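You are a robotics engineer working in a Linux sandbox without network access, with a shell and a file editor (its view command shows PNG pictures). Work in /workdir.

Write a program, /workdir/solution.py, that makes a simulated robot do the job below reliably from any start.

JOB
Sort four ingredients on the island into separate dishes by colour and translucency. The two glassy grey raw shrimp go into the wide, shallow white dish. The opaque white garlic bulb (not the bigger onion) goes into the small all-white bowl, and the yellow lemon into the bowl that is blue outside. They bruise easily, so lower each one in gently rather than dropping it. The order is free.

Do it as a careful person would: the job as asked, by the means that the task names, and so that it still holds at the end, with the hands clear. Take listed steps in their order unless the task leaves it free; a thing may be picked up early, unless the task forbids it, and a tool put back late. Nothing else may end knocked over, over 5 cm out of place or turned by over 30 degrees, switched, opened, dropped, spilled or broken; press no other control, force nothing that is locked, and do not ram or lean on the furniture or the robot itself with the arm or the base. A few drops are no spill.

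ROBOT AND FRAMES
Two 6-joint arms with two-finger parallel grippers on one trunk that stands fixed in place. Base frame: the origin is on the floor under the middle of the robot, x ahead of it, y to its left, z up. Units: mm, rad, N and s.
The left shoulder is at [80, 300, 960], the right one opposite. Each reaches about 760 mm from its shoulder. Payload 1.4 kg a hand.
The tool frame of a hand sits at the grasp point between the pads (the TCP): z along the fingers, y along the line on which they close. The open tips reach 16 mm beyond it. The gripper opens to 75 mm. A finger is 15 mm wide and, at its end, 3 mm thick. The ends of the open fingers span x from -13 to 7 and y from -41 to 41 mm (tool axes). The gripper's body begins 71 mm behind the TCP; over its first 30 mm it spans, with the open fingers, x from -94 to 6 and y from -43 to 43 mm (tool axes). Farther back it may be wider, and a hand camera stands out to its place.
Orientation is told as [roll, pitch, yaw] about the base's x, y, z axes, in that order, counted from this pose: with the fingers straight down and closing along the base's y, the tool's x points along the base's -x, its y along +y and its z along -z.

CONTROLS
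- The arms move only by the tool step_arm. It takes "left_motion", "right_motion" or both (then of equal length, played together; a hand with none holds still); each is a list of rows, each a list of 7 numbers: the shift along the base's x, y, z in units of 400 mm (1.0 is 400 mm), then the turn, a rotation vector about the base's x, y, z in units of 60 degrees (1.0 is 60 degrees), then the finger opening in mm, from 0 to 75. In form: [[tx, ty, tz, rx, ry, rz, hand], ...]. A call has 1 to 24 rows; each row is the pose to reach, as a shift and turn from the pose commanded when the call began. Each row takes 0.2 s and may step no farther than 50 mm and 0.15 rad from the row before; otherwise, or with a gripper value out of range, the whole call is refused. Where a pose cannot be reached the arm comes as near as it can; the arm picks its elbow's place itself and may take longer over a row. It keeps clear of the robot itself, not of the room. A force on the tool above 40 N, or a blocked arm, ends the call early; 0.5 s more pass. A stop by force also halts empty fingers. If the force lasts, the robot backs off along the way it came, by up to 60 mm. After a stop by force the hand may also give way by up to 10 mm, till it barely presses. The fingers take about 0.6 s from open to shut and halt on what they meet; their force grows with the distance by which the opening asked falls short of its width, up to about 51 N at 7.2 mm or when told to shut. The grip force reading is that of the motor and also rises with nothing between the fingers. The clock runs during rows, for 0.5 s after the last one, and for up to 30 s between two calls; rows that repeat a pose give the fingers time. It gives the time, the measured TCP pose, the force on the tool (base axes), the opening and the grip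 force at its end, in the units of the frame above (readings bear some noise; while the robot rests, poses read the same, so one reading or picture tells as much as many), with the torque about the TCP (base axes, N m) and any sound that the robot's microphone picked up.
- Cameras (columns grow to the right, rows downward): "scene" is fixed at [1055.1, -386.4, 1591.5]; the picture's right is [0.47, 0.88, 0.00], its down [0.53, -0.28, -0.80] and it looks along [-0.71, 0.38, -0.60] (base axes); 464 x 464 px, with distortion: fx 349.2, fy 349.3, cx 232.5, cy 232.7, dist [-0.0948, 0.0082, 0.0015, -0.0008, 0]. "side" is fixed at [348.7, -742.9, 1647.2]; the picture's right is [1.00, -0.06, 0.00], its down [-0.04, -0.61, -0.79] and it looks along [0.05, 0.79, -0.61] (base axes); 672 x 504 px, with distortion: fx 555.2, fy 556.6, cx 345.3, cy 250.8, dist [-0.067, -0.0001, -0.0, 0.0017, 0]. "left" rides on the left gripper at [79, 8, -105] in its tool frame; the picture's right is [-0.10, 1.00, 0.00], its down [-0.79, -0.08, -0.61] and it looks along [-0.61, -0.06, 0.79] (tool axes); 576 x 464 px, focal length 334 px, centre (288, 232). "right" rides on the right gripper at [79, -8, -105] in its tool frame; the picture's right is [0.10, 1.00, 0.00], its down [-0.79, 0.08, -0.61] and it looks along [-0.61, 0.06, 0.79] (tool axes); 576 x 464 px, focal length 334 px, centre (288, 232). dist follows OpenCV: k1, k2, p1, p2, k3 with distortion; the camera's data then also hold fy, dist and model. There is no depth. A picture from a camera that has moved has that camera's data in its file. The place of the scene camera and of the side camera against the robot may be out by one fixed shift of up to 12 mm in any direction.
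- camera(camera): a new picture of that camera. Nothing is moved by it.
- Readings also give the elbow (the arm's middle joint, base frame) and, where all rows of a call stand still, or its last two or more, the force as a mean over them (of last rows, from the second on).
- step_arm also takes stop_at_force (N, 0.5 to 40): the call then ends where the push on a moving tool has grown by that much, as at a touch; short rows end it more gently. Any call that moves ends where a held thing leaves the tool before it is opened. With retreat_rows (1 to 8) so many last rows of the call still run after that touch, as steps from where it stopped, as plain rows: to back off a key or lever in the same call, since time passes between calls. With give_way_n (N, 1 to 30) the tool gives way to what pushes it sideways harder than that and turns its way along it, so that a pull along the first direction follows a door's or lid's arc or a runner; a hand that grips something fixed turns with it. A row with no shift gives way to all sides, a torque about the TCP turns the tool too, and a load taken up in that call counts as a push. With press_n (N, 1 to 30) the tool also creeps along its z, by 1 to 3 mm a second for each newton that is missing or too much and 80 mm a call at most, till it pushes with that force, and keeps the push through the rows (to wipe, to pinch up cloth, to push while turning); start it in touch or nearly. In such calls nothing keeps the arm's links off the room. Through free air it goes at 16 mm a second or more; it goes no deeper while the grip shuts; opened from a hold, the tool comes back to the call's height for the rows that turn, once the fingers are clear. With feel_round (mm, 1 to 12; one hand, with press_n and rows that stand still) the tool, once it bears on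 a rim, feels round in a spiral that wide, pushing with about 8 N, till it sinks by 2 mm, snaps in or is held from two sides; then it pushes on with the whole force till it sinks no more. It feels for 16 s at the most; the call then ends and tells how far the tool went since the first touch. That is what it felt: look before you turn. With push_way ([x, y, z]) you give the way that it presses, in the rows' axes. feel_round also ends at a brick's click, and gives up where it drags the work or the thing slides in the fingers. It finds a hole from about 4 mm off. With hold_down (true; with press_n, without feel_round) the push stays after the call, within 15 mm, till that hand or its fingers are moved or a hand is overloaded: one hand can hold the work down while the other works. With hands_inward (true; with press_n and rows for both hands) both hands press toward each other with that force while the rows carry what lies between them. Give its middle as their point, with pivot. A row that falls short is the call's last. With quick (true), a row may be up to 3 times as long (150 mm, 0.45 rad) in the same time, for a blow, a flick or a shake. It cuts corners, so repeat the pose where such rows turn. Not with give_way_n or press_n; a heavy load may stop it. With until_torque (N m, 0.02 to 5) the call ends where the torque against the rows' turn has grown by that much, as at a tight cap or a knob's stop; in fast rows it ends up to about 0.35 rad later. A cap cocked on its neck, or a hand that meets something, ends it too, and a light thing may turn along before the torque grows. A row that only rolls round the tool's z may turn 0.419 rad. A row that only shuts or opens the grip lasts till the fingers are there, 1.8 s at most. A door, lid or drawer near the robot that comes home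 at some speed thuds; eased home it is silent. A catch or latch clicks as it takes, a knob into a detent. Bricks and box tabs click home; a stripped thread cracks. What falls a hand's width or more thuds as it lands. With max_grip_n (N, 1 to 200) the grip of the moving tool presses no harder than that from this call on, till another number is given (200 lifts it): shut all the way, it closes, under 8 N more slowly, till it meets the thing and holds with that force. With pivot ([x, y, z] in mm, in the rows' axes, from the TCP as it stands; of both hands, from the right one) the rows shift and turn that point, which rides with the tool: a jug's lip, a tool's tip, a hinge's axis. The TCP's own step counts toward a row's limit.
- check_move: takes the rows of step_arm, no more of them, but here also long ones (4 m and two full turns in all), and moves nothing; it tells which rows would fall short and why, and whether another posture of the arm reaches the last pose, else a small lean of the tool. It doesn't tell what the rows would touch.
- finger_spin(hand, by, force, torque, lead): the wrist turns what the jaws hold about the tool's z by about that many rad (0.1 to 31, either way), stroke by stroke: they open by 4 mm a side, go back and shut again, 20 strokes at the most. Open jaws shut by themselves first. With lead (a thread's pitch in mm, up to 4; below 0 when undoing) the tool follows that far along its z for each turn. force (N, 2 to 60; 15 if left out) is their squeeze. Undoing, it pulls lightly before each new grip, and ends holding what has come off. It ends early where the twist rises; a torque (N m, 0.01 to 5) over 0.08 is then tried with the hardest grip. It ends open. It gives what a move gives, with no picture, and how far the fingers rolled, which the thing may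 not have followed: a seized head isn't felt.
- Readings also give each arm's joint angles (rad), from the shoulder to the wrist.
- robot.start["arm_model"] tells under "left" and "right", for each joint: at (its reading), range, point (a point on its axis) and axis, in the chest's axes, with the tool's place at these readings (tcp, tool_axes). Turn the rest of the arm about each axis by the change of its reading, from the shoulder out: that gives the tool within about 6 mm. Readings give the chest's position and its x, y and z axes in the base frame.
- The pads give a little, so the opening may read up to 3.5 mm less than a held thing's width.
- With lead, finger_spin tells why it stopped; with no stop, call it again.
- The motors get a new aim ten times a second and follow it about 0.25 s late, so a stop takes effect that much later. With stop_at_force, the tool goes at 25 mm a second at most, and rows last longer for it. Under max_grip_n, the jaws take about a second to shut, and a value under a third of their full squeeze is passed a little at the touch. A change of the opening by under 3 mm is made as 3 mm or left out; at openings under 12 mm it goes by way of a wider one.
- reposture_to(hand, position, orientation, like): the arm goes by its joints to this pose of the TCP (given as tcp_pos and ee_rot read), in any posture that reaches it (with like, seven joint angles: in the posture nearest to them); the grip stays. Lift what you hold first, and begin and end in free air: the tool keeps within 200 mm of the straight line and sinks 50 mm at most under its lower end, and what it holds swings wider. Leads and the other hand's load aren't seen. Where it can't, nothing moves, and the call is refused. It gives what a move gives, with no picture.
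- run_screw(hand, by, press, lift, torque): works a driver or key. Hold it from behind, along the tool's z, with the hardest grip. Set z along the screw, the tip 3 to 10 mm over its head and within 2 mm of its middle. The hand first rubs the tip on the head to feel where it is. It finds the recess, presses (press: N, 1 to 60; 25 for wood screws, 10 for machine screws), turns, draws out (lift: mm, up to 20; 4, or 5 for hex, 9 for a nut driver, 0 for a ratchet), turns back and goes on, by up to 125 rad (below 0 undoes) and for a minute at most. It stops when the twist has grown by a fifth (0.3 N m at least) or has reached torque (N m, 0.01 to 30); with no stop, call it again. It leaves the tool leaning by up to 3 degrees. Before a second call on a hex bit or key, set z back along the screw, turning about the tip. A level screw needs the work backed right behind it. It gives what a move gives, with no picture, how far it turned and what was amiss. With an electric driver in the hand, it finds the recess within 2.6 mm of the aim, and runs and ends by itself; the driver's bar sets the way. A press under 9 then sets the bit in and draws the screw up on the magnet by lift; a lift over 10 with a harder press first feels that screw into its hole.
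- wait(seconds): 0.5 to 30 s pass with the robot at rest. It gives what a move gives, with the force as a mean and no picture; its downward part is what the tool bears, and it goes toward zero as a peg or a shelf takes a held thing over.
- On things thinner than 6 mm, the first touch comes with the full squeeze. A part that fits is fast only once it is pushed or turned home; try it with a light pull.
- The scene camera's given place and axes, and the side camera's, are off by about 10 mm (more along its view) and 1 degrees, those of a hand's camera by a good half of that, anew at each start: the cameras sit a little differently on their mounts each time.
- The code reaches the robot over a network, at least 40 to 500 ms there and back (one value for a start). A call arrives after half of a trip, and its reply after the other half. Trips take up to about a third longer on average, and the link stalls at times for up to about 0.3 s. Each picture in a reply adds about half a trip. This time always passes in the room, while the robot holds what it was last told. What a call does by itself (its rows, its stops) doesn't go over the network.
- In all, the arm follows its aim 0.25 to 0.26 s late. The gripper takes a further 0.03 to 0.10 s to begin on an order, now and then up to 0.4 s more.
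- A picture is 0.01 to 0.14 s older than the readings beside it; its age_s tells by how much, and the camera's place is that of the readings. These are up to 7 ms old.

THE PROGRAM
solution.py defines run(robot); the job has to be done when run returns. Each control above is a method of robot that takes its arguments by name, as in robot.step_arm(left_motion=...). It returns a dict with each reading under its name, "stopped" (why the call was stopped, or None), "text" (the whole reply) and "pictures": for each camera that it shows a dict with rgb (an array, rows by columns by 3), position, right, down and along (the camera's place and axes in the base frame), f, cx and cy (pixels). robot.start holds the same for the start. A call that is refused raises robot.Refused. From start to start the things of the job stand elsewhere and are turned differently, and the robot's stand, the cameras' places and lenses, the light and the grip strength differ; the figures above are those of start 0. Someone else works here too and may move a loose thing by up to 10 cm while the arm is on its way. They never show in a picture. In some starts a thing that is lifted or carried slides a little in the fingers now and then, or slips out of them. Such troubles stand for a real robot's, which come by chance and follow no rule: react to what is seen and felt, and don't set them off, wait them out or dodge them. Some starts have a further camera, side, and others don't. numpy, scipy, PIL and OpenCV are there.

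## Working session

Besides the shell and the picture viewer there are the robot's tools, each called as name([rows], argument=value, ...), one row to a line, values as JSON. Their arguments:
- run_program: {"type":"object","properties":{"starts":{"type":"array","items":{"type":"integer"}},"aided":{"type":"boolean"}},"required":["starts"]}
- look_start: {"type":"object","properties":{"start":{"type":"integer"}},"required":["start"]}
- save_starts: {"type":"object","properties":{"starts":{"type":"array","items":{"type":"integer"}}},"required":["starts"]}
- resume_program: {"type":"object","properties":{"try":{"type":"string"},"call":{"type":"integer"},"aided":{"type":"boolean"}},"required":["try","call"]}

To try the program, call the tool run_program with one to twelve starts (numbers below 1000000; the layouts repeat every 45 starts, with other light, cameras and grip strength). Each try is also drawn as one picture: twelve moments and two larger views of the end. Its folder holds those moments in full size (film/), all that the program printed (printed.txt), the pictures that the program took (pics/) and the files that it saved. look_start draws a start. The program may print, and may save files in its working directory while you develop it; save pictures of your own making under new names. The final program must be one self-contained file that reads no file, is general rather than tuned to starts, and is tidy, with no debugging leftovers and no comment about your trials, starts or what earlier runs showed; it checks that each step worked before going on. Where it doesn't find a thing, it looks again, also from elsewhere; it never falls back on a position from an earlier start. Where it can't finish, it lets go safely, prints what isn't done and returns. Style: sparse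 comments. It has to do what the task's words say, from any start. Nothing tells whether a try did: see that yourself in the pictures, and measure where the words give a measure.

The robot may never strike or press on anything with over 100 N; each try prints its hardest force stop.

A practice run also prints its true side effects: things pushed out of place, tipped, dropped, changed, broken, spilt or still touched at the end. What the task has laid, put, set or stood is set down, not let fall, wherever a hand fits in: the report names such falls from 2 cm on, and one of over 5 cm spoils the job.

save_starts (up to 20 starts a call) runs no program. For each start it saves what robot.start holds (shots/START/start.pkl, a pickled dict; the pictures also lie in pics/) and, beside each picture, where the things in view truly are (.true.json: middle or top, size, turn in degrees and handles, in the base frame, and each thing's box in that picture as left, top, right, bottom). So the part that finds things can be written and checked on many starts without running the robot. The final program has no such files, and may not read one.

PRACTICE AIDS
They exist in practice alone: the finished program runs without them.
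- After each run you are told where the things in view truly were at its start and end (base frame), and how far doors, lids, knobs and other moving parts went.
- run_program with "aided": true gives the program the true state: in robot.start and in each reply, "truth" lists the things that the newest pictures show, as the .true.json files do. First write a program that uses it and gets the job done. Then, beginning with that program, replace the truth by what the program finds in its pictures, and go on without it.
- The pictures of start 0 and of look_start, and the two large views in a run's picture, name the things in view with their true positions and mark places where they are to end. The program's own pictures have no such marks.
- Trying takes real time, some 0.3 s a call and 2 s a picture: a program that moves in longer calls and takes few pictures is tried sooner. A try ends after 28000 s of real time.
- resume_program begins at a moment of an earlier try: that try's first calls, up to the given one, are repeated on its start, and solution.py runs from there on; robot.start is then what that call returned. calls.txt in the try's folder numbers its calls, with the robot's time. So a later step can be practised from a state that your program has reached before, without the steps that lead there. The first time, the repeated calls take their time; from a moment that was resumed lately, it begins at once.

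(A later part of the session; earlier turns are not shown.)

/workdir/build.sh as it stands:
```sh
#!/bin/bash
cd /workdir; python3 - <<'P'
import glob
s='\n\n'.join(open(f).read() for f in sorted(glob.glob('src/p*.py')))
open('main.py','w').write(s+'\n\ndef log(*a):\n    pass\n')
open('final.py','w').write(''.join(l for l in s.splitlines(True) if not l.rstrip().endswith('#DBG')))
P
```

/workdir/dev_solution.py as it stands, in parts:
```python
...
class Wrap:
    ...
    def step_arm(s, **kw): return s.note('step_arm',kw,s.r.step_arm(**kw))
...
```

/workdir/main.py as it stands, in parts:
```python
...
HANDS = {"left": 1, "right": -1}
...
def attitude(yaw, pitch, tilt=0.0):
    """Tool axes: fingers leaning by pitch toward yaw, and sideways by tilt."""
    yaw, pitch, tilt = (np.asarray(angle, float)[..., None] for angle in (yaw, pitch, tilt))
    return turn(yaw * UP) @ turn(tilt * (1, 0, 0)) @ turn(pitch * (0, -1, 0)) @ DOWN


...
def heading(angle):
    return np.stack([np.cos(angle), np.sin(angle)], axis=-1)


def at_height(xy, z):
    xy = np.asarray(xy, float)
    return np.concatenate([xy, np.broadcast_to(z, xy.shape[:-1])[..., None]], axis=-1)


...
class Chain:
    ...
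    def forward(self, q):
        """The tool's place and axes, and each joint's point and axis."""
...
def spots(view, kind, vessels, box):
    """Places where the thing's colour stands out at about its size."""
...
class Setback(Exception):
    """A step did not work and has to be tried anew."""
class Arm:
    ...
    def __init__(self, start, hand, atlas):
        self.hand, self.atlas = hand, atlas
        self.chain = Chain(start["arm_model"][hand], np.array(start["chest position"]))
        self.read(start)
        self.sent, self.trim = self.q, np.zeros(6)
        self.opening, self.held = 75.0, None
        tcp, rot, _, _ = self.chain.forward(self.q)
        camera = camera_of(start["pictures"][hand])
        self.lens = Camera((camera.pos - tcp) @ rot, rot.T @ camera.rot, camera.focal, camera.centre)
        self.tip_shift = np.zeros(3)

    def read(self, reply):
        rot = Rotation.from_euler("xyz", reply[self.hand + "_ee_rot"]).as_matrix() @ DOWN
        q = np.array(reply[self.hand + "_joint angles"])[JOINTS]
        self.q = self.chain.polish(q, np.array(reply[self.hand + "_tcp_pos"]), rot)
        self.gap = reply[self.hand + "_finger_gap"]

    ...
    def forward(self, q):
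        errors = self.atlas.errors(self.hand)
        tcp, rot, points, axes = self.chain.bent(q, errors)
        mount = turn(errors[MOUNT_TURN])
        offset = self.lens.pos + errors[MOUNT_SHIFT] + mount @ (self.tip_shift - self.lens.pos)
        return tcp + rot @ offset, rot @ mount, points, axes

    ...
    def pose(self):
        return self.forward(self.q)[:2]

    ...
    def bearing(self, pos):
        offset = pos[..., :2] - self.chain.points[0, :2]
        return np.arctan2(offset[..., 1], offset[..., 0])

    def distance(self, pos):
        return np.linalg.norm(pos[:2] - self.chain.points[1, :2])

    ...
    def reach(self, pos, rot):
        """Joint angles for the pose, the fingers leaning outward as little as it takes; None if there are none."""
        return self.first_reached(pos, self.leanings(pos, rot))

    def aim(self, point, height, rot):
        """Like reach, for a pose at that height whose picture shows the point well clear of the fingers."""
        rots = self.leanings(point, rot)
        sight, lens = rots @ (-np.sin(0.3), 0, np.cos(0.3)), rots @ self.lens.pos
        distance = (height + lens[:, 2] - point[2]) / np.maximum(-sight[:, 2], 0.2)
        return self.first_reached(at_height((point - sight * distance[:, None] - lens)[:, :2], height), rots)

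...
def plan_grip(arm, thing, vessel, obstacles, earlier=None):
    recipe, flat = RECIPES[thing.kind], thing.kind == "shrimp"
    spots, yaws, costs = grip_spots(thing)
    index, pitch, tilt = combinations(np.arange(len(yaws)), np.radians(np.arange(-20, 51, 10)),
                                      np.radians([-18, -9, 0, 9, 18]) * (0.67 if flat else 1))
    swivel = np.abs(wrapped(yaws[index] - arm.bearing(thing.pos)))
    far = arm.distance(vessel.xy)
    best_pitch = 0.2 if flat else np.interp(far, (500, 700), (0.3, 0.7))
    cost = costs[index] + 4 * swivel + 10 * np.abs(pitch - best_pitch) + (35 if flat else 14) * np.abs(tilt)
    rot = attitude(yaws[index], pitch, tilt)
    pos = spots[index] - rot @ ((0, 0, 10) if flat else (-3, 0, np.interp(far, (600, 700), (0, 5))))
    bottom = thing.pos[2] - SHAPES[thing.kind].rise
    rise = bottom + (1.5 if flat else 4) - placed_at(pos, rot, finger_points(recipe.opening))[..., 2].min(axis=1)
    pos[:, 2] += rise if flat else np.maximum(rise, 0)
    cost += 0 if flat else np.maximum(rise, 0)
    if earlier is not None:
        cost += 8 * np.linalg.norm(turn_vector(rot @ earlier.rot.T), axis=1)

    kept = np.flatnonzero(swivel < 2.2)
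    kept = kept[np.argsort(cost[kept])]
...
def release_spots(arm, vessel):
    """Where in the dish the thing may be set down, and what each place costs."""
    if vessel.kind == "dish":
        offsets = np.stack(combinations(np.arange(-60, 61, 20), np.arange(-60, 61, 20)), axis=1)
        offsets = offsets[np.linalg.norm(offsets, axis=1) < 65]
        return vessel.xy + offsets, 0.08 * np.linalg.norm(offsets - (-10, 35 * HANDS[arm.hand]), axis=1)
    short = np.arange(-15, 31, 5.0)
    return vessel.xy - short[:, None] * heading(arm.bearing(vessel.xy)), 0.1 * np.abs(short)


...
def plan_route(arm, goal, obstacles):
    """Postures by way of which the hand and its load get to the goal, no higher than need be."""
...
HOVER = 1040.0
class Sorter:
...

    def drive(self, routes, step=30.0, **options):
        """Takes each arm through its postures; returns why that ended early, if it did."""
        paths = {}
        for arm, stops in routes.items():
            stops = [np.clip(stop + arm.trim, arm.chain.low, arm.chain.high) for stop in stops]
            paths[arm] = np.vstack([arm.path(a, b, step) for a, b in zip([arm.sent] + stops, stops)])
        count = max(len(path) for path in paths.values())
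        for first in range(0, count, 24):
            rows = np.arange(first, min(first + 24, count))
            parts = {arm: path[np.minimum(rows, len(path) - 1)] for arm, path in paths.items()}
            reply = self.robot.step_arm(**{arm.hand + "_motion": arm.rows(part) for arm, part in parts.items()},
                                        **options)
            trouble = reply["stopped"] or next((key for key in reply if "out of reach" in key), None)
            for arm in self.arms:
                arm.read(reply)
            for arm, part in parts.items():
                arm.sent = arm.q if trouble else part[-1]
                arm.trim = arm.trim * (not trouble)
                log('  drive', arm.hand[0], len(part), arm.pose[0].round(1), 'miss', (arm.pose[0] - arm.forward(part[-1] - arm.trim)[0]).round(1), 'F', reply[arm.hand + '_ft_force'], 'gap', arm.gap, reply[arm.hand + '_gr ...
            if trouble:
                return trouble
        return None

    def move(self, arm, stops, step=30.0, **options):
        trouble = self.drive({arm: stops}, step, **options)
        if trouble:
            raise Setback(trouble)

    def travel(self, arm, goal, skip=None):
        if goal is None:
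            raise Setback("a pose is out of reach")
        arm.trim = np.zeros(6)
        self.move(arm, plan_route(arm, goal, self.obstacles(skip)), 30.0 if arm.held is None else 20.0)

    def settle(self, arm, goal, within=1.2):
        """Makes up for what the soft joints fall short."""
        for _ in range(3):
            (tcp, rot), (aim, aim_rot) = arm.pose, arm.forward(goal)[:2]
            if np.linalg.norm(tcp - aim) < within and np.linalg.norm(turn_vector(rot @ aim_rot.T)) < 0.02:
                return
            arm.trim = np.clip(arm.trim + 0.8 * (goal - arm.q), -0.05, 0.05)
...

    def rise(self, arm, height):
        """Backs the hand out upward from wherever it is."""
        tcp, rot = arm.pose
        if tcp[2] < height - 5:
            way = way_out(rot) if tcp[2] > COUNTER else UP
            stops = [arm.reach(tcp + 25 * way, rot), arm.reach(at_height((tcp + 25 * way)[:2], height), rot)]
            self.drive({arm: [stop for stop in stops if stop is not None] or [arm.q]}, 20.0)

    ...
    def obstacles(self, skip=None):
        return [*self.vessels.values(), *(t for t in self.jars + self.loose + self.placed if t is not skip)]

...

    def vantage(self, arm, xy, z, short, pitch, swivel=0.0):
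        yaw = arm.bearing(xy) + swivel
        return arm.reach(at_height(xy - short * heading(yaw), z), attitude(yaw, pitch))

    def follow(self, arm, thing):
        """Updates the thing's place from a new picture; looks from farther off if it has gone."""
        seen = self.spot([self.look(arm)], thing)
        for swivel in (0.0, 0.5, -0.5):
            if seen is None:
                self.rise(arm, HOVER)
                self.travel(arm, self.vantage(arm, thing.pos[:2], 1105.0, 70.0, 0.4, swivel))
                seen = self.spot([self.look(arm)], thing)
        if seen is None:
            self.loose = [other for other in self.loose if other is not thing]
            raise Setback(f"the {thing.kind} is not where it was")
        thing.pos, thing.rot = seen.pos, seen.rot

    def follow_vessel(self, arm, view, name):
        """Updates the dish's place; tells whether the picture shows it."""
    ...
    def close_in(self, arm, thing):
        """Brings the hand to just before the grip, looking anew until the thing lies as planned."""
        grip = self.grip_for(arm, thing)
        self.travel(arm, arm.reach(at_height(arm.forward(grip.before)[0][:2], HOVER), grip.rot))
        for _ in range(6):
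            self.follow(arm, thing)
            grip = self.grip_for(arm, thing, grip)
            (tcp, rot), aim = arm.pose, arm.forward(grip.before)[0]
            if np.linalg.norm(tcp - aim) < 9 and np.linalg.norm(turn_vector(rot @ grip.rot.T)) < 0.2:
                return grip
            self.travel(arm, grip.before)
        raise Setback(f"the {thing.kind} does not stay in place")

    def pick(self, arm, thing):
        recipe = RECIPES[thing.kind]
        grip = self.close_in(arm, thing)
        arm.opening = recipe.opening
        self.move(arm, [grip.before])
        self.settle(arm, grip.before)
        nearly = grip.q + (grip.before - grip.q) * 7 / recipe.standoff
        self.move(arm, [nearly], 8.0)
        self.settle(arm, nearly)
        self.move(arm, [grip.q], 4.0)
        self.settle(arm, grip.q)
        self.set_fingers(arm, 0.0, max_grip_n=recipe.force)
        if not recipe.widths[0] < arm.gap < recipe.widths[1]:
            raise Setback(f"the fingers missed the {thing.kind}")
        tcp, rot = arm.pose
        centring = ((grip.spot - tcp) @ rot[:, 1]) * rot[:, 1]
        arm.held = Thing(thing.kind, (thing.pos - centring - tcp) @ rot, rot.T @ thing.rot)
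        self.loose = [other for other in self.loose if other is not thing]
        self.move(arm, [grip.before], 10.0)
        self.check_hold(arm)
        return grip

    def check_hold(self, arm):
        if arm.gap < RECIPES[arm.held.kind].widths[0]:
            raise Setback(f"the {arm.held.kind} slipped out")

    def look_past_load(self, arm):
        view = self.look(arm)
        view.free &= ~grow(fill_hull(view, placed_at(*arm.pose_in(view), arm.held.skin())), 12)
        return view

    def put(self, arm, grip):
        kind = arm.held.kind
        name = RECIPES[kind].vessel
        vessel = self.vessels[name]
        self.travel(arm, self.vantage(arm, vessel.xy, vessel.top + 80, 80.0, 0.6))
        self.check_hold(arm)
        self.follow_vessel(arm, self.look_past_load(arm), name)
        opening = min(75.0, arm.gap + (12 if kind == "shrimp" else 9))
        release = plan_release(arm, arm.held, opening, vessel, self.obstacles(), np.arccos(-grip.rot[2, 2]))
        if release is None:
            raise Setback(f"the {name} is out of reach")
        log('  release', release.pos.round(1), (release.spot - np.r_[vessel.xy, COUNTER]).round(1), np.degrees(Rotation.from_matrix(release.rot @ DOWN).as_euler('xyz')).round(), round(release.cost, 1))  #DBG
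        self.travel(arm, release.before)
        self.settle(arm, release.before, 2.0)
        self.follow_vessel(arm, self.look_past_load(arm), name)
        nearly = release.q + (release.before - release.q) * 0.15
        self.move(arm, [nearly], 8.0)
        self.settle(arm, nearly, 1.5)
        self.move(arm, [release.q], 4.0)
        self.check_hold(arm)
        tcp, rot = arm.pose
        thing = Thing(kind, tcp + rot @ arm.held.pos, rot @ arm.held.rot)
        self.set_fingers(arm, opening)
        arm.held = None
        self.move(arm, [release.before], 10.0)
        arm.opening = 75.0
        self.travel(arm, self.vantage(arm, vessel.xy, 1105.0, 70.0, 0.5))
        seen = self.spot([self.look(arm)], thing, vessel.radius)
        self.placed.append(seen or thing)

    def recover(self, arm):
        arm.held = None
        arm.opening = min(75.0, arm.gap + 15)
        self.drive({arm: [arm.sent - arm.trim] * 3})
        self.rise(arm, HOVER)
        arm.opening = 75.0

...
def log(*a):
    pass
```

```bash
cd /workdir && python3 - <<'E'
s=open('src/p3_arm.py').read()
s=s.replace("self.sent, self.trim = self.q, np.zeros(6)\n        self.opening, self.held = 75.0, None","self.sent, self.opening, self.held = self.q, 75.0, None")
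open('src/p3_arm.py','w').write(s)

s=open('src/p4_plan.py').read()
s=s.replace('''    far = arm.distance(vessel.xy)
    best_pitch = 0.2 if flat else np.interp(far, (500, 700), (0.3, 0.7))
''','''    best_pitch = 0.2 if flat else 0.4
''')
s=s.replace('''    pos = spots[index] - rot @ ((0, 0, 10) if flat else (-3, 0, np.interp(far, (600, 700), (0, 5))))
''','''    # For a far bowl the fingers lie nearly level, so the thing has to hang from their tips to get down into it.
    stretch = 0.0 if flat else np.interp(arm.distance(vessel.xy), (620, 700), (0, 1))
    pad = (0, 0, 10) if flat else (-3 + 4 * stretch, 0, 6 * stretch)
    pos = spots[index] - rot @ pad + at_height(heading(yaws[index]), 0.0) * 9 * stretch * (thing.kind == "lemon")
''')
s=s.replace("short = np.arange(-15, 31, 5.0)","short = np.arange(-16, 33, 4.0)")
open('src/p4_plan.py','w').write(s)

s=open('src/p5_job.py').read()
a=s.index("    def drive("); b=s.index("    def rise(")
s=s[:a]+'''    def drive(self, routes, step=30.0, **options):
        """Takes each arm through its postures; returns why that ended early, if it did."""
        paths = {}
        for arm, stops in routes.items():
            stops = [arm.sent] + [np.clip(stop, arm.chain.low, arm.chain.high) for stop in stops]
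            path = np.vstack([arm.sent] + [arm.path(a, b, step) for a, b in zip(stops, stops[1:])])
            paths[arm] = np.vstack([path[1:-1], path[-2] + np.outer((0.65, 0.9, 1), path[-1] - path[-2])])
        count = max(len(path) for path in paths.values())
        for first in range(0, count, 24):
            rows = np.arange(first, min(first + 24, count))
            parts = {arm: path[np.minimum(rows, len(path) - 1)] for arm, path in paths.items()}
            reply = self.robot.step_arm(**{arm.hand + "_motion": arm.rows(part) for arm, part in parts.items()},
                                        **options)
            trouble = reply["stopped"] or next((key for key in reply if "out of reach" in key), None)
            for arm in self.arms:
                arm.read(reply)
            for arm, part in parts.items():
                arm.sent = arm.q if trouble else part[-1]
                log('  drive', arm.hand[0], len(part), arm.pose[0].round(1), 'miss', (arm.pose[0] - arm.forward(part[-1])[0]).round(1), 'F', reply[arm.hand + '_ft_force'], 'gap', arm.gap, reply[arm.hand + '_grasp_force'], trouble or '')  #DBG
            if trouble:
                return trouble
        return None

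    def move(self, arm, stops, step=30.0, **options):
        trouble = self.drive({arm: stops}, step, **options)
        if trouble:
            raise Setback(trouble)

    def travel(self, arm, goal):
        if goal is None:
            raise Setback("a pose is out of reach")
        self.move(arm, plan_route(arm, goal, self.obstacles()), 30.0 if arm.held is None else 20.0)

    def creep(self, arm, goal, within):
        """Closes the last millimetres by the readings, since the soft joints stop short or overshoot."""
        for _ in range(5):
            miss = arm.pose[0] - arm.forward(goal)[0]
            if np.linalg.norm(miss[:2]) < within + 0.5 and -2 * within < miss[2] < within:
                break
            self.move(arm, [goal + np.clip(arm.sent - goal + 0.6 * (goal - arm.q), -0.06, 0.06)])
        log('  crept', (arm.pose[0] - arm.forward(goal)[0]).round(1))  #DBG

    def descend(self, arm, target):
        way = np.linalg.norm(arm.forward(target.before)[0] - target.pos)
        self.move(arm, [target.q + (target.before - target.q) * share for share in (0.5, 4 / way)], 6.0)
        self.creep(arm, target.q, 1.2)

    def set_fingers(self, arm, opening, **options):
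        arm.opening = opening
        self.move(arm, [arm.sent], **options)

    def both_to(self, x, y, z, yaw, pitch):
        routes = {}
        for arm in self.arms:
            side = HANDS[arm.hand]
            goal = arm.reach(np.array([x, side * y, z], float), attitude(side * np.radians(yaw), np.radians(pitch)))
            routes[arm] = [arm.q if goal is None else goal]
        self.drive(routes)

'''+s[b:]
a=s.index("    def vantage("); b=s.index("    def follow(")
s=s[:a]+'''    def face(self, arm, point, height, pitch, swivel=0.0):
        self.travel(arm, arm.aim(point, height, attitude(arm.bearing(point) + swivel, pitch)))

'''+s[b:]
s=s.replace("self.travel(arm, self.vantage(arm, thing.pos[:2], 1105.0, 70.0, 0.4, swivel))","self.face(arm, thing.pos, 1110.0, 0.4, swivel)")
s=s.replace("self.travel(arm, arm.reach(at_height(arm.forward(grip.before)[0][:2], HOVER), grip.rot))","self.travel(arm, arm.aim(thing.pos, HOVER, grip.rot))")
s=s.replace("if np.linalg.norm(tcp - aim) < 9 and","if np.linalg.norm(tcp - aim) < 12 and")
a=s.index("        arm.opening = recipe.opening\n"); b=s.index("        self.set_fingers(arm, 0.0")
s=s[:a]+'''        arm.opening = recipe.opening
        self.move(arm, [grip.before])
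        self.creep(arm, grip.before, 3.5)
        self.descend(arm, grip)
'''+s[b:]
s=s.replace("self.move(arm, [grip.before], 10.0)","self.move(arm, [grip.before], 8.0)")
s=s.replace("self.travel(arm, self.vantage(arm, vessel.xy, vessel.top + 80, 80.0, 0.6))","self.face(arm, np.r_[vessel.xy, vessel.top], vessel.top + 75, 0.5)")
a=s.index("        self.settle(arm, release.before, 2.0)"); b=s.index("        self.check_hold(arm)\n        tcp, rot = arm.pose\n        thing = Thing")
s=s[:a]+'''        self.creep(arm, release.before, 3.5)
        self.follow_vessel(arm, self.look_past_load(arm), name)
        self.descend(arm, release)
'''+s[b:]
s=s.replace("self.travel(arm, self.vantage(arm, vessel.xy, 1105.0, 70.0, 0.5))","self.face(arm, thing.pos, 1110.0, 0.4)")
s=s.replace("self.drive({arm: [arm.sent - arm.trim] * 3})","self.drive({arm: [arm.sent]})")
open('src/p5_job.py','w').write(s)
E
./build.sh; grep -n trim main.py; python3 t_plan.py | grep -v grip | grep -A1 lemon; cp dev_solution.py solution.py
```

```text
14 lemon left [561. 184. 938.] 12
  release 713 [758.5 223.3 985. ] [-31.8   3.5  66.3] [ -0. -69.  -6.] 34.7 t 0.14 0.44
--
22 lemon left [399. 293. 938.] 5
  release 619 [706.8 210.2 949. ] [15.8 -2.2 41.3] [  0. -51.  -8.] 8.2 t 0.11 0.42
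--
41 lemon left [448. 208. 938.] 141
  release 715 [723.7  57.5 979.3] [-26.3   9.6  59.4] [  0. -66. -20.] 28.2 t 0.09 0.7
```

run_program(starts=[14,41,22,5,3,37], aided=true)

```text
start 14: the program ran to its end; ended at 285 s after 139 calls; force stops 0; side effects: none; picture: runs/009_start14/film.png
truly, at the start (base frame, mm): garlic bulb middle [454.0, -326.0, 936.0], turned -158.0 degrees; cereal bowl middle [622.0, -230.0, 944.0], turned -73.0 degrees; lemon middle [553.0, 186.0, 938.0], turned 16.0 degrees; cereal bowl middle [780.0, 224.0, 944.0], turned 152.0 degrees; peeled shrimp middle [454.0, -156.0, 916.0], turned 118.0 degrees; shrimp dish middle [520.0, 0.0, 932.0], turned 180.0 degrees; peeled shrimp middle [414.0, 190.0, 916.0], turned 138.0 degrees; oregano jar middle [540.0, -480.0, 960.0], turned 90.0 degrees; lid middle [540.0, -480.0, 1004.0], turned 90.0 degrees; paprika jar middle [510.0, -550.0, 960.0], turned 90.0 degrees; lid middle [510.0, -550.0, 1004.0], turned 90.0 degrees; salt shaker middle [530.0, -620.0, 954.0], turned 90.0 degrees; pepper mill middle [480.0, -700.0, 1000.0], turned 90.0 degrees
truly, at the end (base frame, mm): garlic bulb middle [633.0, -228.0, 944.0], turned -152.0 degrees; cereal bowl middle [622.0, -230.0, 944.0], turned -73.0 degrees; lemon middle [795.0, 224.0, 947.0], turned -3.0 degrees; cereal bowl middle [781.0, 224.0, 944.0], turned 151.0 degrees; peeled shrimp middle [500.0, -59.0, 921.0], turned 84.0 degrees; shrimp dish middle [520.0, 0.0, 932.0], turned 180.0 degrees; peeled shrimp middle [505.0, 38.0, 921.0], turned 161.0 degrees; lid middle [540.0, -480.0, 1004.0], turned 90.0 degrees; lid middle [510.0, -550.0, 1004.0], turned 90.0 degrees; oregano jar middle [540.0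, -480.0, 960.0], turned 90.0 degrees; paprika jar middle [510.0, -550.0, 960.0], turned 90.0 degrees; salt shaker middle [530.0, -620.0, 954.0], turned 90.0 degrees; pepper mill middle [480.0, -700.0, 1000.0], turned 90.0 degrees
truly, parts that move: heat dial turns from 0 (shut) to 180 (open) degrees: 0 at the start, 0 to 0 on the way, 0 at the end; kitchen timer's dial turns from 0 (shut) to 355 (open) degrees: 0 at the start, 0 to 0 on the way, 0 at the end

start 41: the program ran to its end; ended at 243 s after 124 calls; force stops 0; side effects: none; picture: runs/009_start41/film.png
truly, at the start (base frame, mm): garlic bulb middle [497.0, -519.0, 936.0], turned -167.0 degrees; cereal bowl middle [661.0, -456.0, 944.0], turned 20.0 degrees; lemon middle [449.0, 209.0, 938.0], turned 138.0 degrees; cereal bowl middle [745.0, 53.0, 944.0], turned -78.0 degrees; peeled shrimp middle [507.0, -376.0, 916.0], turned -179.0 degrees; shrimp dish middle [498.0, -128.0, 932.0], turned -165.0 degrees; peeled shrimp middle [591.0, 83.0, 916.0], turned 102.0 degrees; paprika jar middle [510.0, -700.0, 960.0], turned 90.0 degrees; oregano jar middle [540.0, -630.0, 960.0], turned 90.0 degrees; lid middle [510.0, -700.0, 1004.0], turned 90.0 degrees; lid middle [540.0, -630.0, 1004.0], turned 90.0 degrees; salt shaker middle [530.0, -770.0, 954.0], turned 90.0 degrees; pepper mill middle [480.0, -850.0, 1000.0], turned 90.0 degrees; bamboo chopping board middle [671.0, 422.0, 915.0], turned 93.0 degrees; hot sauce bottle middle [500.0, -950.0, 1001.0], turned 90.0 degrees
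truly, at the end (base frame, mm): garlic bulb middle [675.0, -459.0, 945.0], turned -153.0 degrees; cereal bowl middle [661.0, -456.0, 944.0], turned 19.0 degrees; lemon middle [740.0, 38.0, 947.0], turned 155.0 degrees; cereal bowl middle [745.0, 53.0, 944.0], turned -78.0 degrees; peeled shrimp middle [482.0, -168.0, 921.0], turned -135.0 degrees; shrimp dish middle [498.0, -128.0, 932.0], turned -165.0 degrees; peeled shrimp middle [481.0, -94.0, 921.0], turned 39.0 degrees; lid middle [540.0, -630.0, 1004.0], turned 90.0 degrees; oregano jar middle [540.0, -630.0, 960.0], turned 90.0 degrees; lid middle [510.0, -700.0, 1004.0], turned 90.0 degrees; bamboo chopping board middle [671.0, 422.0, 915.0], turned 93.0 degrees
truly, parts that move: heat dial turns from 0 (shut) to 180 (open) degrees: 0 at the start, 0 to 0 on the way, 0 at the end; kitchen timer's dial turns from 0 (shut) to 355 (open) degrees: 0 at the start, 0 to 0 on the way, 0 at the end

start 22: the program ran to its end; ended at 252 s after 124 calls; force stops 0; side effects: none; picture: runs/009_start22/film.png
truly, at the start (base frame, mm): garlic bulb middle [496.0, -395.0, 936.0], turned -70.0 degrees; cereal bowl middle [596.0, -267.0, 944.0], turned 179.0 degrees; lemon middle [394.0, 297.0, 938.0], turned -173.0 degrees; cereal bowl middle [683.0, 217.0, 944.0], turned -177.0 degrees; peeled shrimp middle [359.0, -204.0, 916.0], turned 133.0 degrees; shrimp dish middle [555.0, -60.0, 932.0], turned -91.0 degrees; peeled shrimp middle [519.0, 279.0, 916.0], turned -166.0 degrees; lid middle [460.0, -550.0, 1004.0], turned 90.0 degrees; paprika jar middle [460.0, -550.0, 960.0], turned 90.0 degrees; lid middle [490.0, -480.0, 1004.0], turned 90.0 degrees; oregano jar middle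 [490.0, -480.0, 960.0], turned 90.0 degrees; salt shaker middle [480.0, -620.0, 954.0], turned 90.0 degrees; pepper mill middle [430.0, -700.0, 1000.0], turned 90.0 degrees; hot sauce bottle middle [450.0, -800.0, 1001.0], turned 90.0 degrees; lid middle [450.0, -800.0, 1087.0], turned 90.0 degrees; bamboo chopping board middle [621.0, 572.0, 915.0], turned 93.0 degrees
truly, at the end (base frame, mm): garlic bulb middle [609.0, -264.0, 944.0], turned -7.0 degrees; cereal bowl middle [596.0, -266.0, 944.0], turned 179.0 degrees; lemon middle [700.0, 207.0, 950.0], turned 171.0 degrees; cereal bowl middle [683.0, 217.0, 944.0], turned -177.0 degrees; peeled shrimp middle [519.0, -99.0, 921.0], turned 78.0 degrees; shrimp dish middle [555.0, -60.0, 932.0], turned -91.0 degrees; peeled shrimp middle [536.0, -22.0, 921.0], turned 167.0 degrees; lid middle [490.0, -480.0, 1004.0], turned 90.0 degrees; oregano jar middle [490.0, -480.0, 960.0], turned 90.0 degrees; lid middle [460.0, -550.0, 1004.0], turned 90.0 degrees; paprika jar middle [460.0, -550.0, 960.0], turned 90.0 degrees; salt shaker middle [480.0, -620.0, 954.0], turned 90.0 degrees; pepper mill middle [430.0, -700.0, 1000.0], turned 90.0 degrees
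truly, parts that move: heat dial turns from 0 (shut) to 180 (open) degrees: 0 at the start, 0 to 0 on the way, 0 at the end; kitchen timer's dial turns from 0 (shut) to 355 (open) degrees: 0 at the start, 0 to 0 on the way, 0 at the end

start 5: the program ran to its end; ended at 214 s after 118 calls; force stops 0; side effects: none; picture: runs/009_start5/film.png
truly, at the start (base frame, mm): garlic bulb middle [393.0, -123.0, 936.0], turned 102.0 degrees; cereal bowl middle [570.0, 19.0, 944.0], turned 68.0 degrees; lemon middle [341.0, 565.0, 938.0], turned 130.0 degrees; cereal bowl middle [676.0, 415.0, 944.0], turned -154.0 degrees; peeled shrimp middle [407.0, -47.0, 916.0], turned 80.0 degrees; shrimp dish middle [420.0, 250.0, 932.0], turned 180.0 degrees; peeled shrimp middle [407.0, 447.0, 916.0], turned 63.0 degrees; pepper mill middle [380.0, -450.0, 1000.0], turned 90.0 degrees; hot sauce bottle middle [400.0, -550.0, 1001.0], turned 90.0 degrees; lid middle [400.0, -550.0, 1087.0], turned 90.0 degrees; salt shaker middle [430.0, -370.0, 954.0], turned 90.0 degrees; lid middle [410.0, -300.0, 1004.0], turned 90.0 degrees; paprika jar middle [410.0, -300.0, 960.0], turned 90.0 degrees; lid middle [440.0, -230.0, 1004.0], turned 90.0 degrees; oregano jar middle [440.0, -230.0, 960.0], turned 90.0 degrees; kitchen roll middle [380.0, -760.0, 1025.0], turned 90.0 degrees
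truly, at the end (base frame, mm): garlic bulb middle [581.0, 30.0, 946.0], turned 104.0 degrees; cereal bowl middle [570.0, 19.0, 944.0], turned 68.0 degrees; lemon middle [686.0, 413.0, 946.0], turned 11.0 degrees; cereal bowl middle [676.0, 415.0, 944.0], turned -154.0 degrees; peeled shrimp middle [423.0, 226.0, 921.0], turned 55.0 degrees; shrimp dish middle [420.0, 250.0, 932.0], turned -180.0 degrees; peeled shrimp middle [424.0, 290.0, 921.0], turned 20.0 degrees; lid middle [410.0, -300.0, 1004.0], turned 90.0 degrees; pepper mill middle [380.0, -450.0, 1000.0], turned 90.0 degrees; paprika jar middle [410.0, -300.0, 960.0], turned 90.0 degrees; salt shaker middle [430.0, -370.0, 954.0], turned 90.0 degrees; lid middle [440.0, -230.0, 1004.0], turned 90.0 degrees; oregano jar middle [440.0, -230.0, 960.0], turned 90.0 degrees; lid middle [400.0, -550.0, 1087.0], turned 90.0 degrees; hot sauce bottle middle [400.0, -550.0, 1001.0], turned 90.0 degrees; glass lid middle [665.0, -320.0, 949.0], turned 115.0 degrees
truly, parts that move: heat dial turns from 0 (shut) to 180 (open) degrees: 0 at the start, 0 to 0 on the way, 0 at the end; kitchen timer's dial turns from 0 (shut) to 355 (open) degrees: 0 at the start, 0 to 0 on the way, 0 at the end

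start 3: the program ran to its end; ended at 212 s after 121 calls; force stops 0; side effects: none; picture: runs/009_start3/film.png
truly, at the start (base frame, mm): garlic bulb middle [494.0, -432.0, 936.0], turned -44.0 degrees; cereal bowl middle [561.0, -282.0, 944.0], turned -162.0 degrees; lemon middle [362.0, 274.0, 938.0], turned -94.0 degrees; cereal bowl middle [585.0, 200.0, 944.0], turned -30.0 degrees; peeled shrimp middle [382.0, -283.0, 916.0], turned -88.0 degrees; shrimp dish middle [470.0, -50.0, 932.0], turned 180.0 degrees; peeled shrimp middle [410.0, 159.0, 916.0], turned 15.0 degrees; lid middle [460.0, -600.0, 1004.0], turned 90.0 degrees; lid middle [490.0, -530.0, 1004.0], turned 90.0 degrees; paprika jar middle [460.0, -600.0, 960.0], turned 90.0 degrees; oregano jar middle [490.0, -530.0, 960.0], turned 90.0 degrees; salt shaker middle [480.0, -670.0, 954.0], turned 90.0 degrees; pepper mill middle [430.0, -750.0, 1000.0], turned 90.0 degrees; bamboo chopping board middle [621.0, 522.0, 915.0], turned 93.0 degrees
truly, at the end (base frame, mm): garlic bulb middle [565.0, -277.0, 944.0], turned -41.0 degrees; cereal bowl middle [561.0, -282.0, 944.0], turned -162.0 degrees; lemon middle [581.0, 198.0, 946.0], turned -8.0 degrees; cereal bowl middle [585.0, 200.0, 944.0], turned -30.0 degrees; peeled shrimp middle [471.0, -87.0, 921.0], turned -123.0 degrees; shrimp dish middle [470.0, -50.0, 932.0], turned 180.0 degrees; peeled shrimp middle [451.0, -10.0, 921.0], turned -6.0 degrees; lid middle [490.0, -530.0, 1004.0], turned 90.0 degrees; oregano jar middle [490.0, -530.0, 960.0], turned 90.0 degrees; lid middle [460.0, -600.0, 1004.0], turned 90.0 degrees; paprika jar middle [460.0, -600.0, 960.0], turned 90.0 degrees; salt shaker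 middle [480.0, -670.0, 954.0], turned 90.0 degrees; bamboo chopping board middle [621.0, 522.0, 915.0], turned 93.0 degrees
truly, parts that move: heat dial turns from 0 (shut) to 180 (open) degrees: 0 at the start, 0 to 0 on the way, 0 at the end; kitchen timer's dial turns from 0 (shut) to 355 (open) degrees: 0 at the start, 0 to 0 on the way, 0 at the end

start 37: the program ran to its end; ended at 223 s after 132 calls; force stops 0; side effects: none; picture: runs/009_start37/film.png
truly, at the start (base frame, mm): garlic bulb middle [526.0, -156.0, 936.0], turned 99.0 degrees; cereal bowl middle [716.0, -185.0, 944.0], turned 161.0 degrees; lemon middle [549.0, 415.0, 938.0], turned 34.0 degrees; cereal bowl middle [724.0, 309.0, 944.0], turned 113.0 degrees; peeled shrimp middle [535.0, -261.0, 916.0], turned 135.0 degrees; shrimp dish middle [644.0, 40.0, 932.0], turned -90.0 degrees; peeled shrimp middle [525.0, 274.0, 916.0], turned -120.0 degrees; oregano jar middle [640.0, -430.0, 960.0], turned 90.0 degrees; paprika jar middle [610.0, -500.0, 960.0], turned 90.0 degrees; lid middle [640.0, -430.0, 1004.0], turned 90.0 degrees; lid middle [610.0, -500.0, 1004.0], turned 90.0 degrees; salt shaker middle [630.0, -570.0, 954.0], turned 90.0 degrees; pepper mill middle [580.0, -650.0, 1000.0], turned 90.0 degrees
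truly, at the end (base frame, mm): garlic bulb middle [738.0, -179.0, 948.0], turned 94.0 degrees; cereal bowl middle [716.0, -185.0, 944.0], turned 161.0 degrees; lemon middle [743.0, 311.0, 949.0], turned 4.0 degrees; cereal bowl middle [724.0, 309.0, 944.0], turned 113.0 degrees; peeled shrimp middle [634.0, 4.0, 921.0], turned 116.0 degrees; shrimp dish middle [644.0, 40.0, 932.0], turned -90.0 degrees; peeled shrimp middle [608.0, 76.0, 921.0], turned -157.0 degrees; lid middle [610.0, -500.0, 1004.0], turned 90.0 degrees; lid middle [640.0, -430.0, 1004.0], turned 90.0 degrees; paprika jar middle [610.0, -500.0, 960.0], turned 90.0 degrees; oregano jar middle [640.0, -430.0, 960.0], turned 90.0 degrees
truly, parts that move: heat dial turns from 0 (shut) to 180 (open) degrees: 0 at the start, 0 to 0 on the way, 0 at the end; kitchen timer's dial turns from 0 (shut) to 355 (open) degrees: 0 at the start, 0 to 0 on the way, 0 at the end
```

```bash
cd /workdir && ls && wc -l src/*.py && cat src/p5_job.py
```

```text
__pycache__
ba.py
build.sh
cache
crops.py
dev_solution.py
dv.py
final.py
kfit.py
kin.py
lib0.py
main.py
mont.py
mot.py
pics
plan.py
pv.py
reg.py
runs
shots
solution.py
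src
start0
t_far.py
t_fr.py
t_g.py
t_g2.py
t_lay.py
t_plan.py
t_prep.py
t_reg.py
t_shape.py
t_th.py
t_v.py
t_ves.py
view
viz.py
  360 src/p1_geom.py
  358 src/p2_find.py
  198 src/p3_arm.py
  156 src/p4_plan.py
  311 src/p5_job.py
 1383 total
# ---------------------------------------------------------------- the job

# Poses of the left hand from which the counter is searched: x, y, z, yaw, pitch. The right hand mirrors them.
SURVEY = ((280, 320, 1080, 20, 20), (265, 440, 1085, 25, 20), (280, 220, 1080, -5, 20), (290, 120, 1080, -15, 20),
          (380, 120, 1100, -15, 24), (380, 230, 1100, 0, 22), (380, 340, 1110, 25, 24), (480, 300, 1100, 10, 30),
          (480, 160, 1100, -15, 30))
PARKED = (260, 340, 1080, 0, 22)
HOVER = 1040.0


class Sorter:
    def __init__(self, robot):
        self.robot, self.atlas = robot, Atlas()
        self.arms = [Arm(robot.start, hand, self.atlas) for hand in HANDS]
        self.vessels, self.jars, self.loose, self.placed = {}, [], [], []

    # ---- moving

    def drive(self, routes, step=30.0, **options):
        """Takes each arm through its postures; returns why that ended early, if it did."""
        paths = {}
        for arm, stops in routes.items():
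            stops = [arm.sent] + [np.clip(stop, arm.chain.low, arm.chain.high) for stop in stops]
            path = np.vstack([arm.sent] + [arm.path(a, b, step) for a, b in zip(stops, stops[1:])])
            paths[arm] = np.vstack([path[1:-1], path[-2] + np.outer((0.65, 0.9, 1), path[-1] - path[-2])])
        count = max(len(path) for path in paths.values())
        for first in range(0, count, 24):
            rows = np.arange(first, min(first + 24, count))
            parts = {arm: path[np.minimum(rows, len(path) - 1)] for arm, path in paths.items()}
            reply = self.robot.step_arm(**{arm.hand + "_motion": arm.rows(part) for arm, part in parts.items()},
                                        **options)
            trouble = reply["stopped"] or next((key for key in reply if "out of reach" in key), None)
            for arm in self.arms:
                arm.read(reply)
            for arm, part in parts.items():
                arm.sent = arm.q if trouble else part[-1]
                log('  drive', arm.hand[0], len(part), arm.pose[0].round(1), 'miss', (arm.pose[0] - arm.forward(part[-1])[0]).round(1), 'F', reply[arm.hand + '_ft_force'], 'gap', arm.gap, reply[arm.hand + '_grasp_force'], trouble or '')  #DBG
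            if trouble:
                return trouble
        return None

    def move(self, arm, stops, step=30.0, **options):
        trouble = self.drive({arm: stops}, step, **options)
        if trouble:
            raise Setback(trouble)

    def travel(self, arm, goal):
        if goal is None:
            raise Setback("a pose is out of reach")
        self.move(arm, plan_route(arm, goal, self.obstacles()), 30.0 if arm.held is None else 20.0)

    def creep(self, arm, goal, within):
        """Closes the last millimetres by the readings, since the soft joints stop short or overshoot."""
        for _ in range(5):
            miss = arm.pose[0] - arm.forward(goal)[0]
            if np.linalg.norm(miss[:2]) < within + 0.5 and -2 * within < miss[2] < within:
                break
            self.move(arm, [goal + np.clip(arm.sent - goal + 0.6 * (goal - arm.q), -0.06, 0.06)])
        log('  crept', (arm.pose[0] - arm.forward(goal)[0]).round(1))  #DBG

    def descend(self, arm, target):
        way = np.linalg.norm(arm.forward(target.before)[0] - target.pos)
        self.move(arm, [target.q + (target.before - target.q) * share for share in (0.5, 4 / way)], 6.0)
        self.creep(arm, target.q, 1.2)

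    def set_fingers(self, arm, opening, **options):
        arm.opening = opening
        self.move(arm, [arm.sent], **options)

    def both_to(self, x, y, z, yaw, pitch):
        routes = {}
        for arm in self.arms:
            side = HANDS[arm.hand]
            goal = arm.reach(np.array([x, side * y, z], float), attitude(side * np.radians(yaw), np.radians(pitch)))
            routes[arm] = [arm.q if goal is None else goal]
        self.drive(routes)

    def rise(self, arm, height):
        """Backs the hand out upward from wherever it is."""
        tcp, rot = arm.pose
        if tcp[2] < height - 5:
            way = way_out(rot) if tcp[2] > COUNTER else UP
            stops = [arm.reach(tcp + 25 * way, rot), arm.reach(at_height((tcp + 25 * way)[:2], height), rot)]
            self.drive({arm: [stop for stop in stops if stop is not None] or [arm.q]}, 20.0)

    def park(self, arm):
        x, y, z, _, pitch = PARKED
        goal = arm.reach(np.array([x, HANDS[arm.hand] * y, z], float), attitude(0.0, np.radians(pitch)))
        if np.linalg.norm(arm.pose[0] - arm.forward(goal)[0]) > 30:
            self.travel(arm, goal)

    # ---- looking

    def obstacles(self, skip=None):
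        return [*self.vessels.values(), *(t for t in self.jars + self.loose + self.placed if t is not skip)]

    def shoot(self, arm):
        view = arm.view(self.robot.camera(camera=arm.hand)["pictures"][arm.hand])
        self.atlas.add(view)
        return view

    def prepare(self, arm, view):
        tcp, rot = arm.pose_in(view)
        mask_gripper(view, tcp, rot)
        read_colours(view)
        return view

    def look(self, arm):
        return self.prepare(arm, self.shoot(arm))

    def sweep(self):
        views = []
        for pose in SURVEY:
            self.both_to(*pose)
            views += [self.shoot(arm) for arm in self.arms]
        self.both_to(*PARKED)
        return views

    def survey(self):
        first = not self.atlas.views
        views = self.sweep()
        if first:
            self.atlas.relink()
        for arm in self.arms:
            own = [view for view in views if view.hand == arm.hand]
            if first:
                arm.calibrate_tips(own)
            for view in own:
                self.prepare(arm, view)
        self.vessels.update(find_vessels(views))
        vessels = list(self.vessels.values())
        self.jars = [lid for lid in find_things(views, "jar lid", vessels) if lid.score > 0.75]
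        self.loose = []
        for kind, recipe in RECIPES.items():
            goal = self.vessels.get(recipe.vessel)
            found = [thing for thing in find_things(views, kind, vessels)
                     if thing.score > 0.6 and min(arm.distance(thing.pos) for arm in self.arms) < 640
                     and not (goal and goal.holds(thing.pos))]
            log(kind, [(t.pos[:2].round().tolist(), round(t.score, 2)) for t in found])  #DBG
            self.loose += found[:self.missing(kind)]
        log('vessels', {k: (v.xy.round(1).tolist(), round(v.score, 2)) for k, v in self.vessels.items()}, 'jars', [j.pos[:2].round().tolist() for j in self.jars])  #DBG

    def missing(self, kind):
        return RECIPES[kind].count - sum(thing.kind == kind for thing in self.placed)

    def spot(self, views, thing, reach=140.0):
        """The thing as these views show it, at or near its last place."""
        vessels = list(self.vessels.values())
        others = [other for other in self.loose + self.placed if other is not thing]
        box = thing.pos[:2] + np.array([[-reach], [reach]])
        found = [t for t in find_things(views, thing.kind, vessels, box)
                 if t.score > 0.6 and all(np.linalg.norm((t.pos - other.pos)[:2]) > 32 for other in others)]
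        log('  spot', thing.kind, [((t.pos - thing.pos).round(1).tolist(), round(np.degrees(wrapped(t.yaw - thing.yaw))), int(t.rot[2, 2]), round(t.score, 2)) for t in found])  #DBG
        return max(found, key=lambda t: t.score + 0.15 * (np.linalg.norm(t.pos - thing.pos) < 20), default=None)

    def face(self, arm, point, height, pitch, swivel=0.0):
        self.travel(arm, arm.aim(point, height, attitude(arm.bearing(point) + swivel, pitch)))

    def follow(self, arm, thing):
        """Updates the thing's place from a new picture; looks from farther off if it has gone."""
        seen = self.spot([self.look(arm)], thing)
        for swivel in (0.0, 0.5, -0.5):
            if seen is None:
                self.rise(arm, HOVER)
                self.face(arm, thing.pos, 1110.0, 0.4, swivel)
                seen = self.spot([self.look(arm)], thing)
        if seen is None:
            self.loose = [other for other in self.loose if other is not thing]
            raise Setback(f"the {thing.kind} is not where it was")
        thing.pos, thing.rot = seen.pos, seen.rot

    def follow_vessel(self, arm, view, name):
        """Updates the dish's place; tells whether the picture shows it."""
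        old = self.vessels[name]
        others = [vessel for vessel in self.vessels.values() if vessel is not old]
        for rim in find_rims([view], old.kind, old.xy + np.array([[-130.0], [130.0]]), 0.4):
            if all(np.linalg.norm(rim.xy - other.xy) > rim.radius + other.radius - 15 for other in others):
                log('  rim', name, (rim.xy - old.xy).round(1), round(rim.score, 2))  #DBG
                for thing in self.placed:
                    if old.holds(thing.pos):
                        thing.pos = thing.pos + np.r_[rim.xy - old.xy, 0]
                old.xy = rim.xy
                return True
        log('  rim', name, 'not seen', rim_score([view], old, 0.4))  #DBG
        return False

    # ---- handling

    def choose_arm(self, thing):
        vessel = self.vessels[RECIPES[thing.kind].vessel]
        spare = vessel.radius - 60
        return min(self.arms, key=lambda arm: max(arm.distance(thing.pos) + 110, arm.distance(vessel.xy) - spare))

    def grip_for(self, arm, thing, earlier=None):
        grip = plan_grip(arm, thing, self.vessels[RECIPES[thing.kind].vessel], self.obstacles(thing), earlier)
        if grip is None:
            raise Setback(f"there is no room to grip the {thing.kind}")
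        log('  grip', grip.pos.round(1), np.degrees(Rotation.from_matrix(grip.rot @ DOWN).as_euler('xyz')).round(), round(grip.cost, 1))  #DBG
        return grip

    def close_in(self, arm, thing):
        """Brings the hand to just before the grip, looking anew until the thing lies as planned."""
        grip = self.grip_for(arm, thing)
        self.travel(arm, arm.aim(thing.pos, HOVER, grip.rot))
        for _ in range(6):
            self.follow(arm, thing)
            grip = self.grip_for(arm, thing, grip)
            (tcp, rot), aim = arm.pose, arm.forward(grip.before)[0]
            if np.linalg.norm(tcp - aim) < 12 and np.linalg.norm(turn_vector(rot @ grip.rot.T)) < 0.2:
                return grip
            self.travel(arm, grip.before)
        raise Setback(f"the {thing.kind} does not stay in place")

    def pick(self, arm, thing):
        recipe = RECIPES[thing.kind]
        grip = self.close_in(arm, thing)
        arm.opening = recipe.opening
        self.move(arm, [grip.before])
        self.creep(arm, grip.before, 3.5)
        self.descend(arm, grip)
        self.set_fingers(arm, 0.0, max_grip_n=recipe.force)
        if not recipe.widths[0] < arm.gap < recipe.widths[1]:
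            raise Setback(f"the fingers missed the {thing.kind}")
        tcp, rot = arm.pose
        centring = ((grip.spot - tcp) @ rot[:, 1]) * rot[:, 1]
        arm.held = Thing(thing.kind, (thing.pos - centring - tcp) @ rot, rot.T @ thing.rot)
        self.loose = [other for other in self.loose if other is not thing]
        self.move(arm, [grip.before], 8.0)
        self.check_hold(arm)
        return grip

    def check_hold(self, arm):
        if arm.gap < RECIPES[arm.held.kind].widths[0]:
            raise Setback(f"the {arm.held.kind} slipped out")

    def look_past_load(self, arm):
        view = self.look(arm)
        view.free &= ~grow(fill_hull(view, placed_at(*arm.pose_in(view), arm.held.skin())), 12)
        return view

    def put(self, arm, grip):
        kind = arm.held.kind
        name = RECIPES[kind].vessel
        vessel = self.vessels[name]
        self.face(arm, np.r_[vessel.xy, vessel.top], vessel.top + 75, 0.5)
        self.check_hold(arm)
        self.follow_vessel(arm, self.look_past_load(arm), name)
        opening = min(75.0, arm.gap + (12 if kind == "shrimp" else 9))
        release = plan_release(arm, arm.held, opening, vessel, self.obstacles(), np.arccos(-grip.rot[2, 2]))
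        if release is None:
            raise Setback(f"the {name} is out of reach")
        log('  release', release.pos.round(1), (release.spot - np.r_[vessel.xy, COUNTER]).round(1), np.degrees(Rotation.from_matrix(release.rot @ DOWN).as_euler('xyz')).round(), round(release.cost, 1))  #DBG
        self.travel(arm, release.before)
        self.creep(arm, release.before, 3.5)
        self.follow_vessel(arm, self.look_past_load(arm), name)
        self.descend(arm, release)
        self.check_hold(arm)
        tcp, rot = arm.pose
        thing = Thing(kind, tcp + rot @ arm.held.pos, rot @ arm.held.rot)
        self.set_fingers(arm, opening)
        arm.held = None
        self.move(arm, [release.before], 10.0)
        arm.opening = 75.0
        self.face(arm, thing.pos, 1110.0, 0.4)
        seen = self.spot([self.look(arm)], thing, vessel.radius)
        self.placed.append(seen or thing)

    def recover(self, arm):
        arm.held = None
        arm.opening = min(75.0, arm.gap + 15)
        self.drive({arm: [arm.sent]})
        self.rise(arm, HOVER)
        arm.opening = 75.0

    def work(self):
        for arm in self.arms:
            self.rise(arm, 1020.0)
        surveys = 0
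        for _ in range(12):
            if not any(map(self.missing, RECIPES)):
                break
            if not self.loose:
                if surveys == 3:
                    break
                surveys += 1
                self.both_to(*PARKED)
                self.survey()
                continue
            thing = self.loose[0]
            arm = self.choose_arm(thing)
            log('==', thing.kind, arm.hand, thing.pos.round())  #DBG
            try:
                for other in self.arms:
                    if other is not arm:
                        self.park(other)
                self.put(arm, self.pick(arm, thing))
            except Setback as setback:
                log('SETBACK', setback)  #DBG
                self.recover(arm)
                self.loose.sort(key=lambda other: other is thing)
        for arm in self.arms:
            self.park(arm)


def run(robot):
    sorter = Sorter(robot)
    robot.sorter = sorter  #DBG
    sorter.work()
    for kind in RECIPES:
        if sorter.missing(kind):
            print(f"Not done: {sorter.missing(kind)} {kind} not in the {RECIPES[kind].vessel}.")
```

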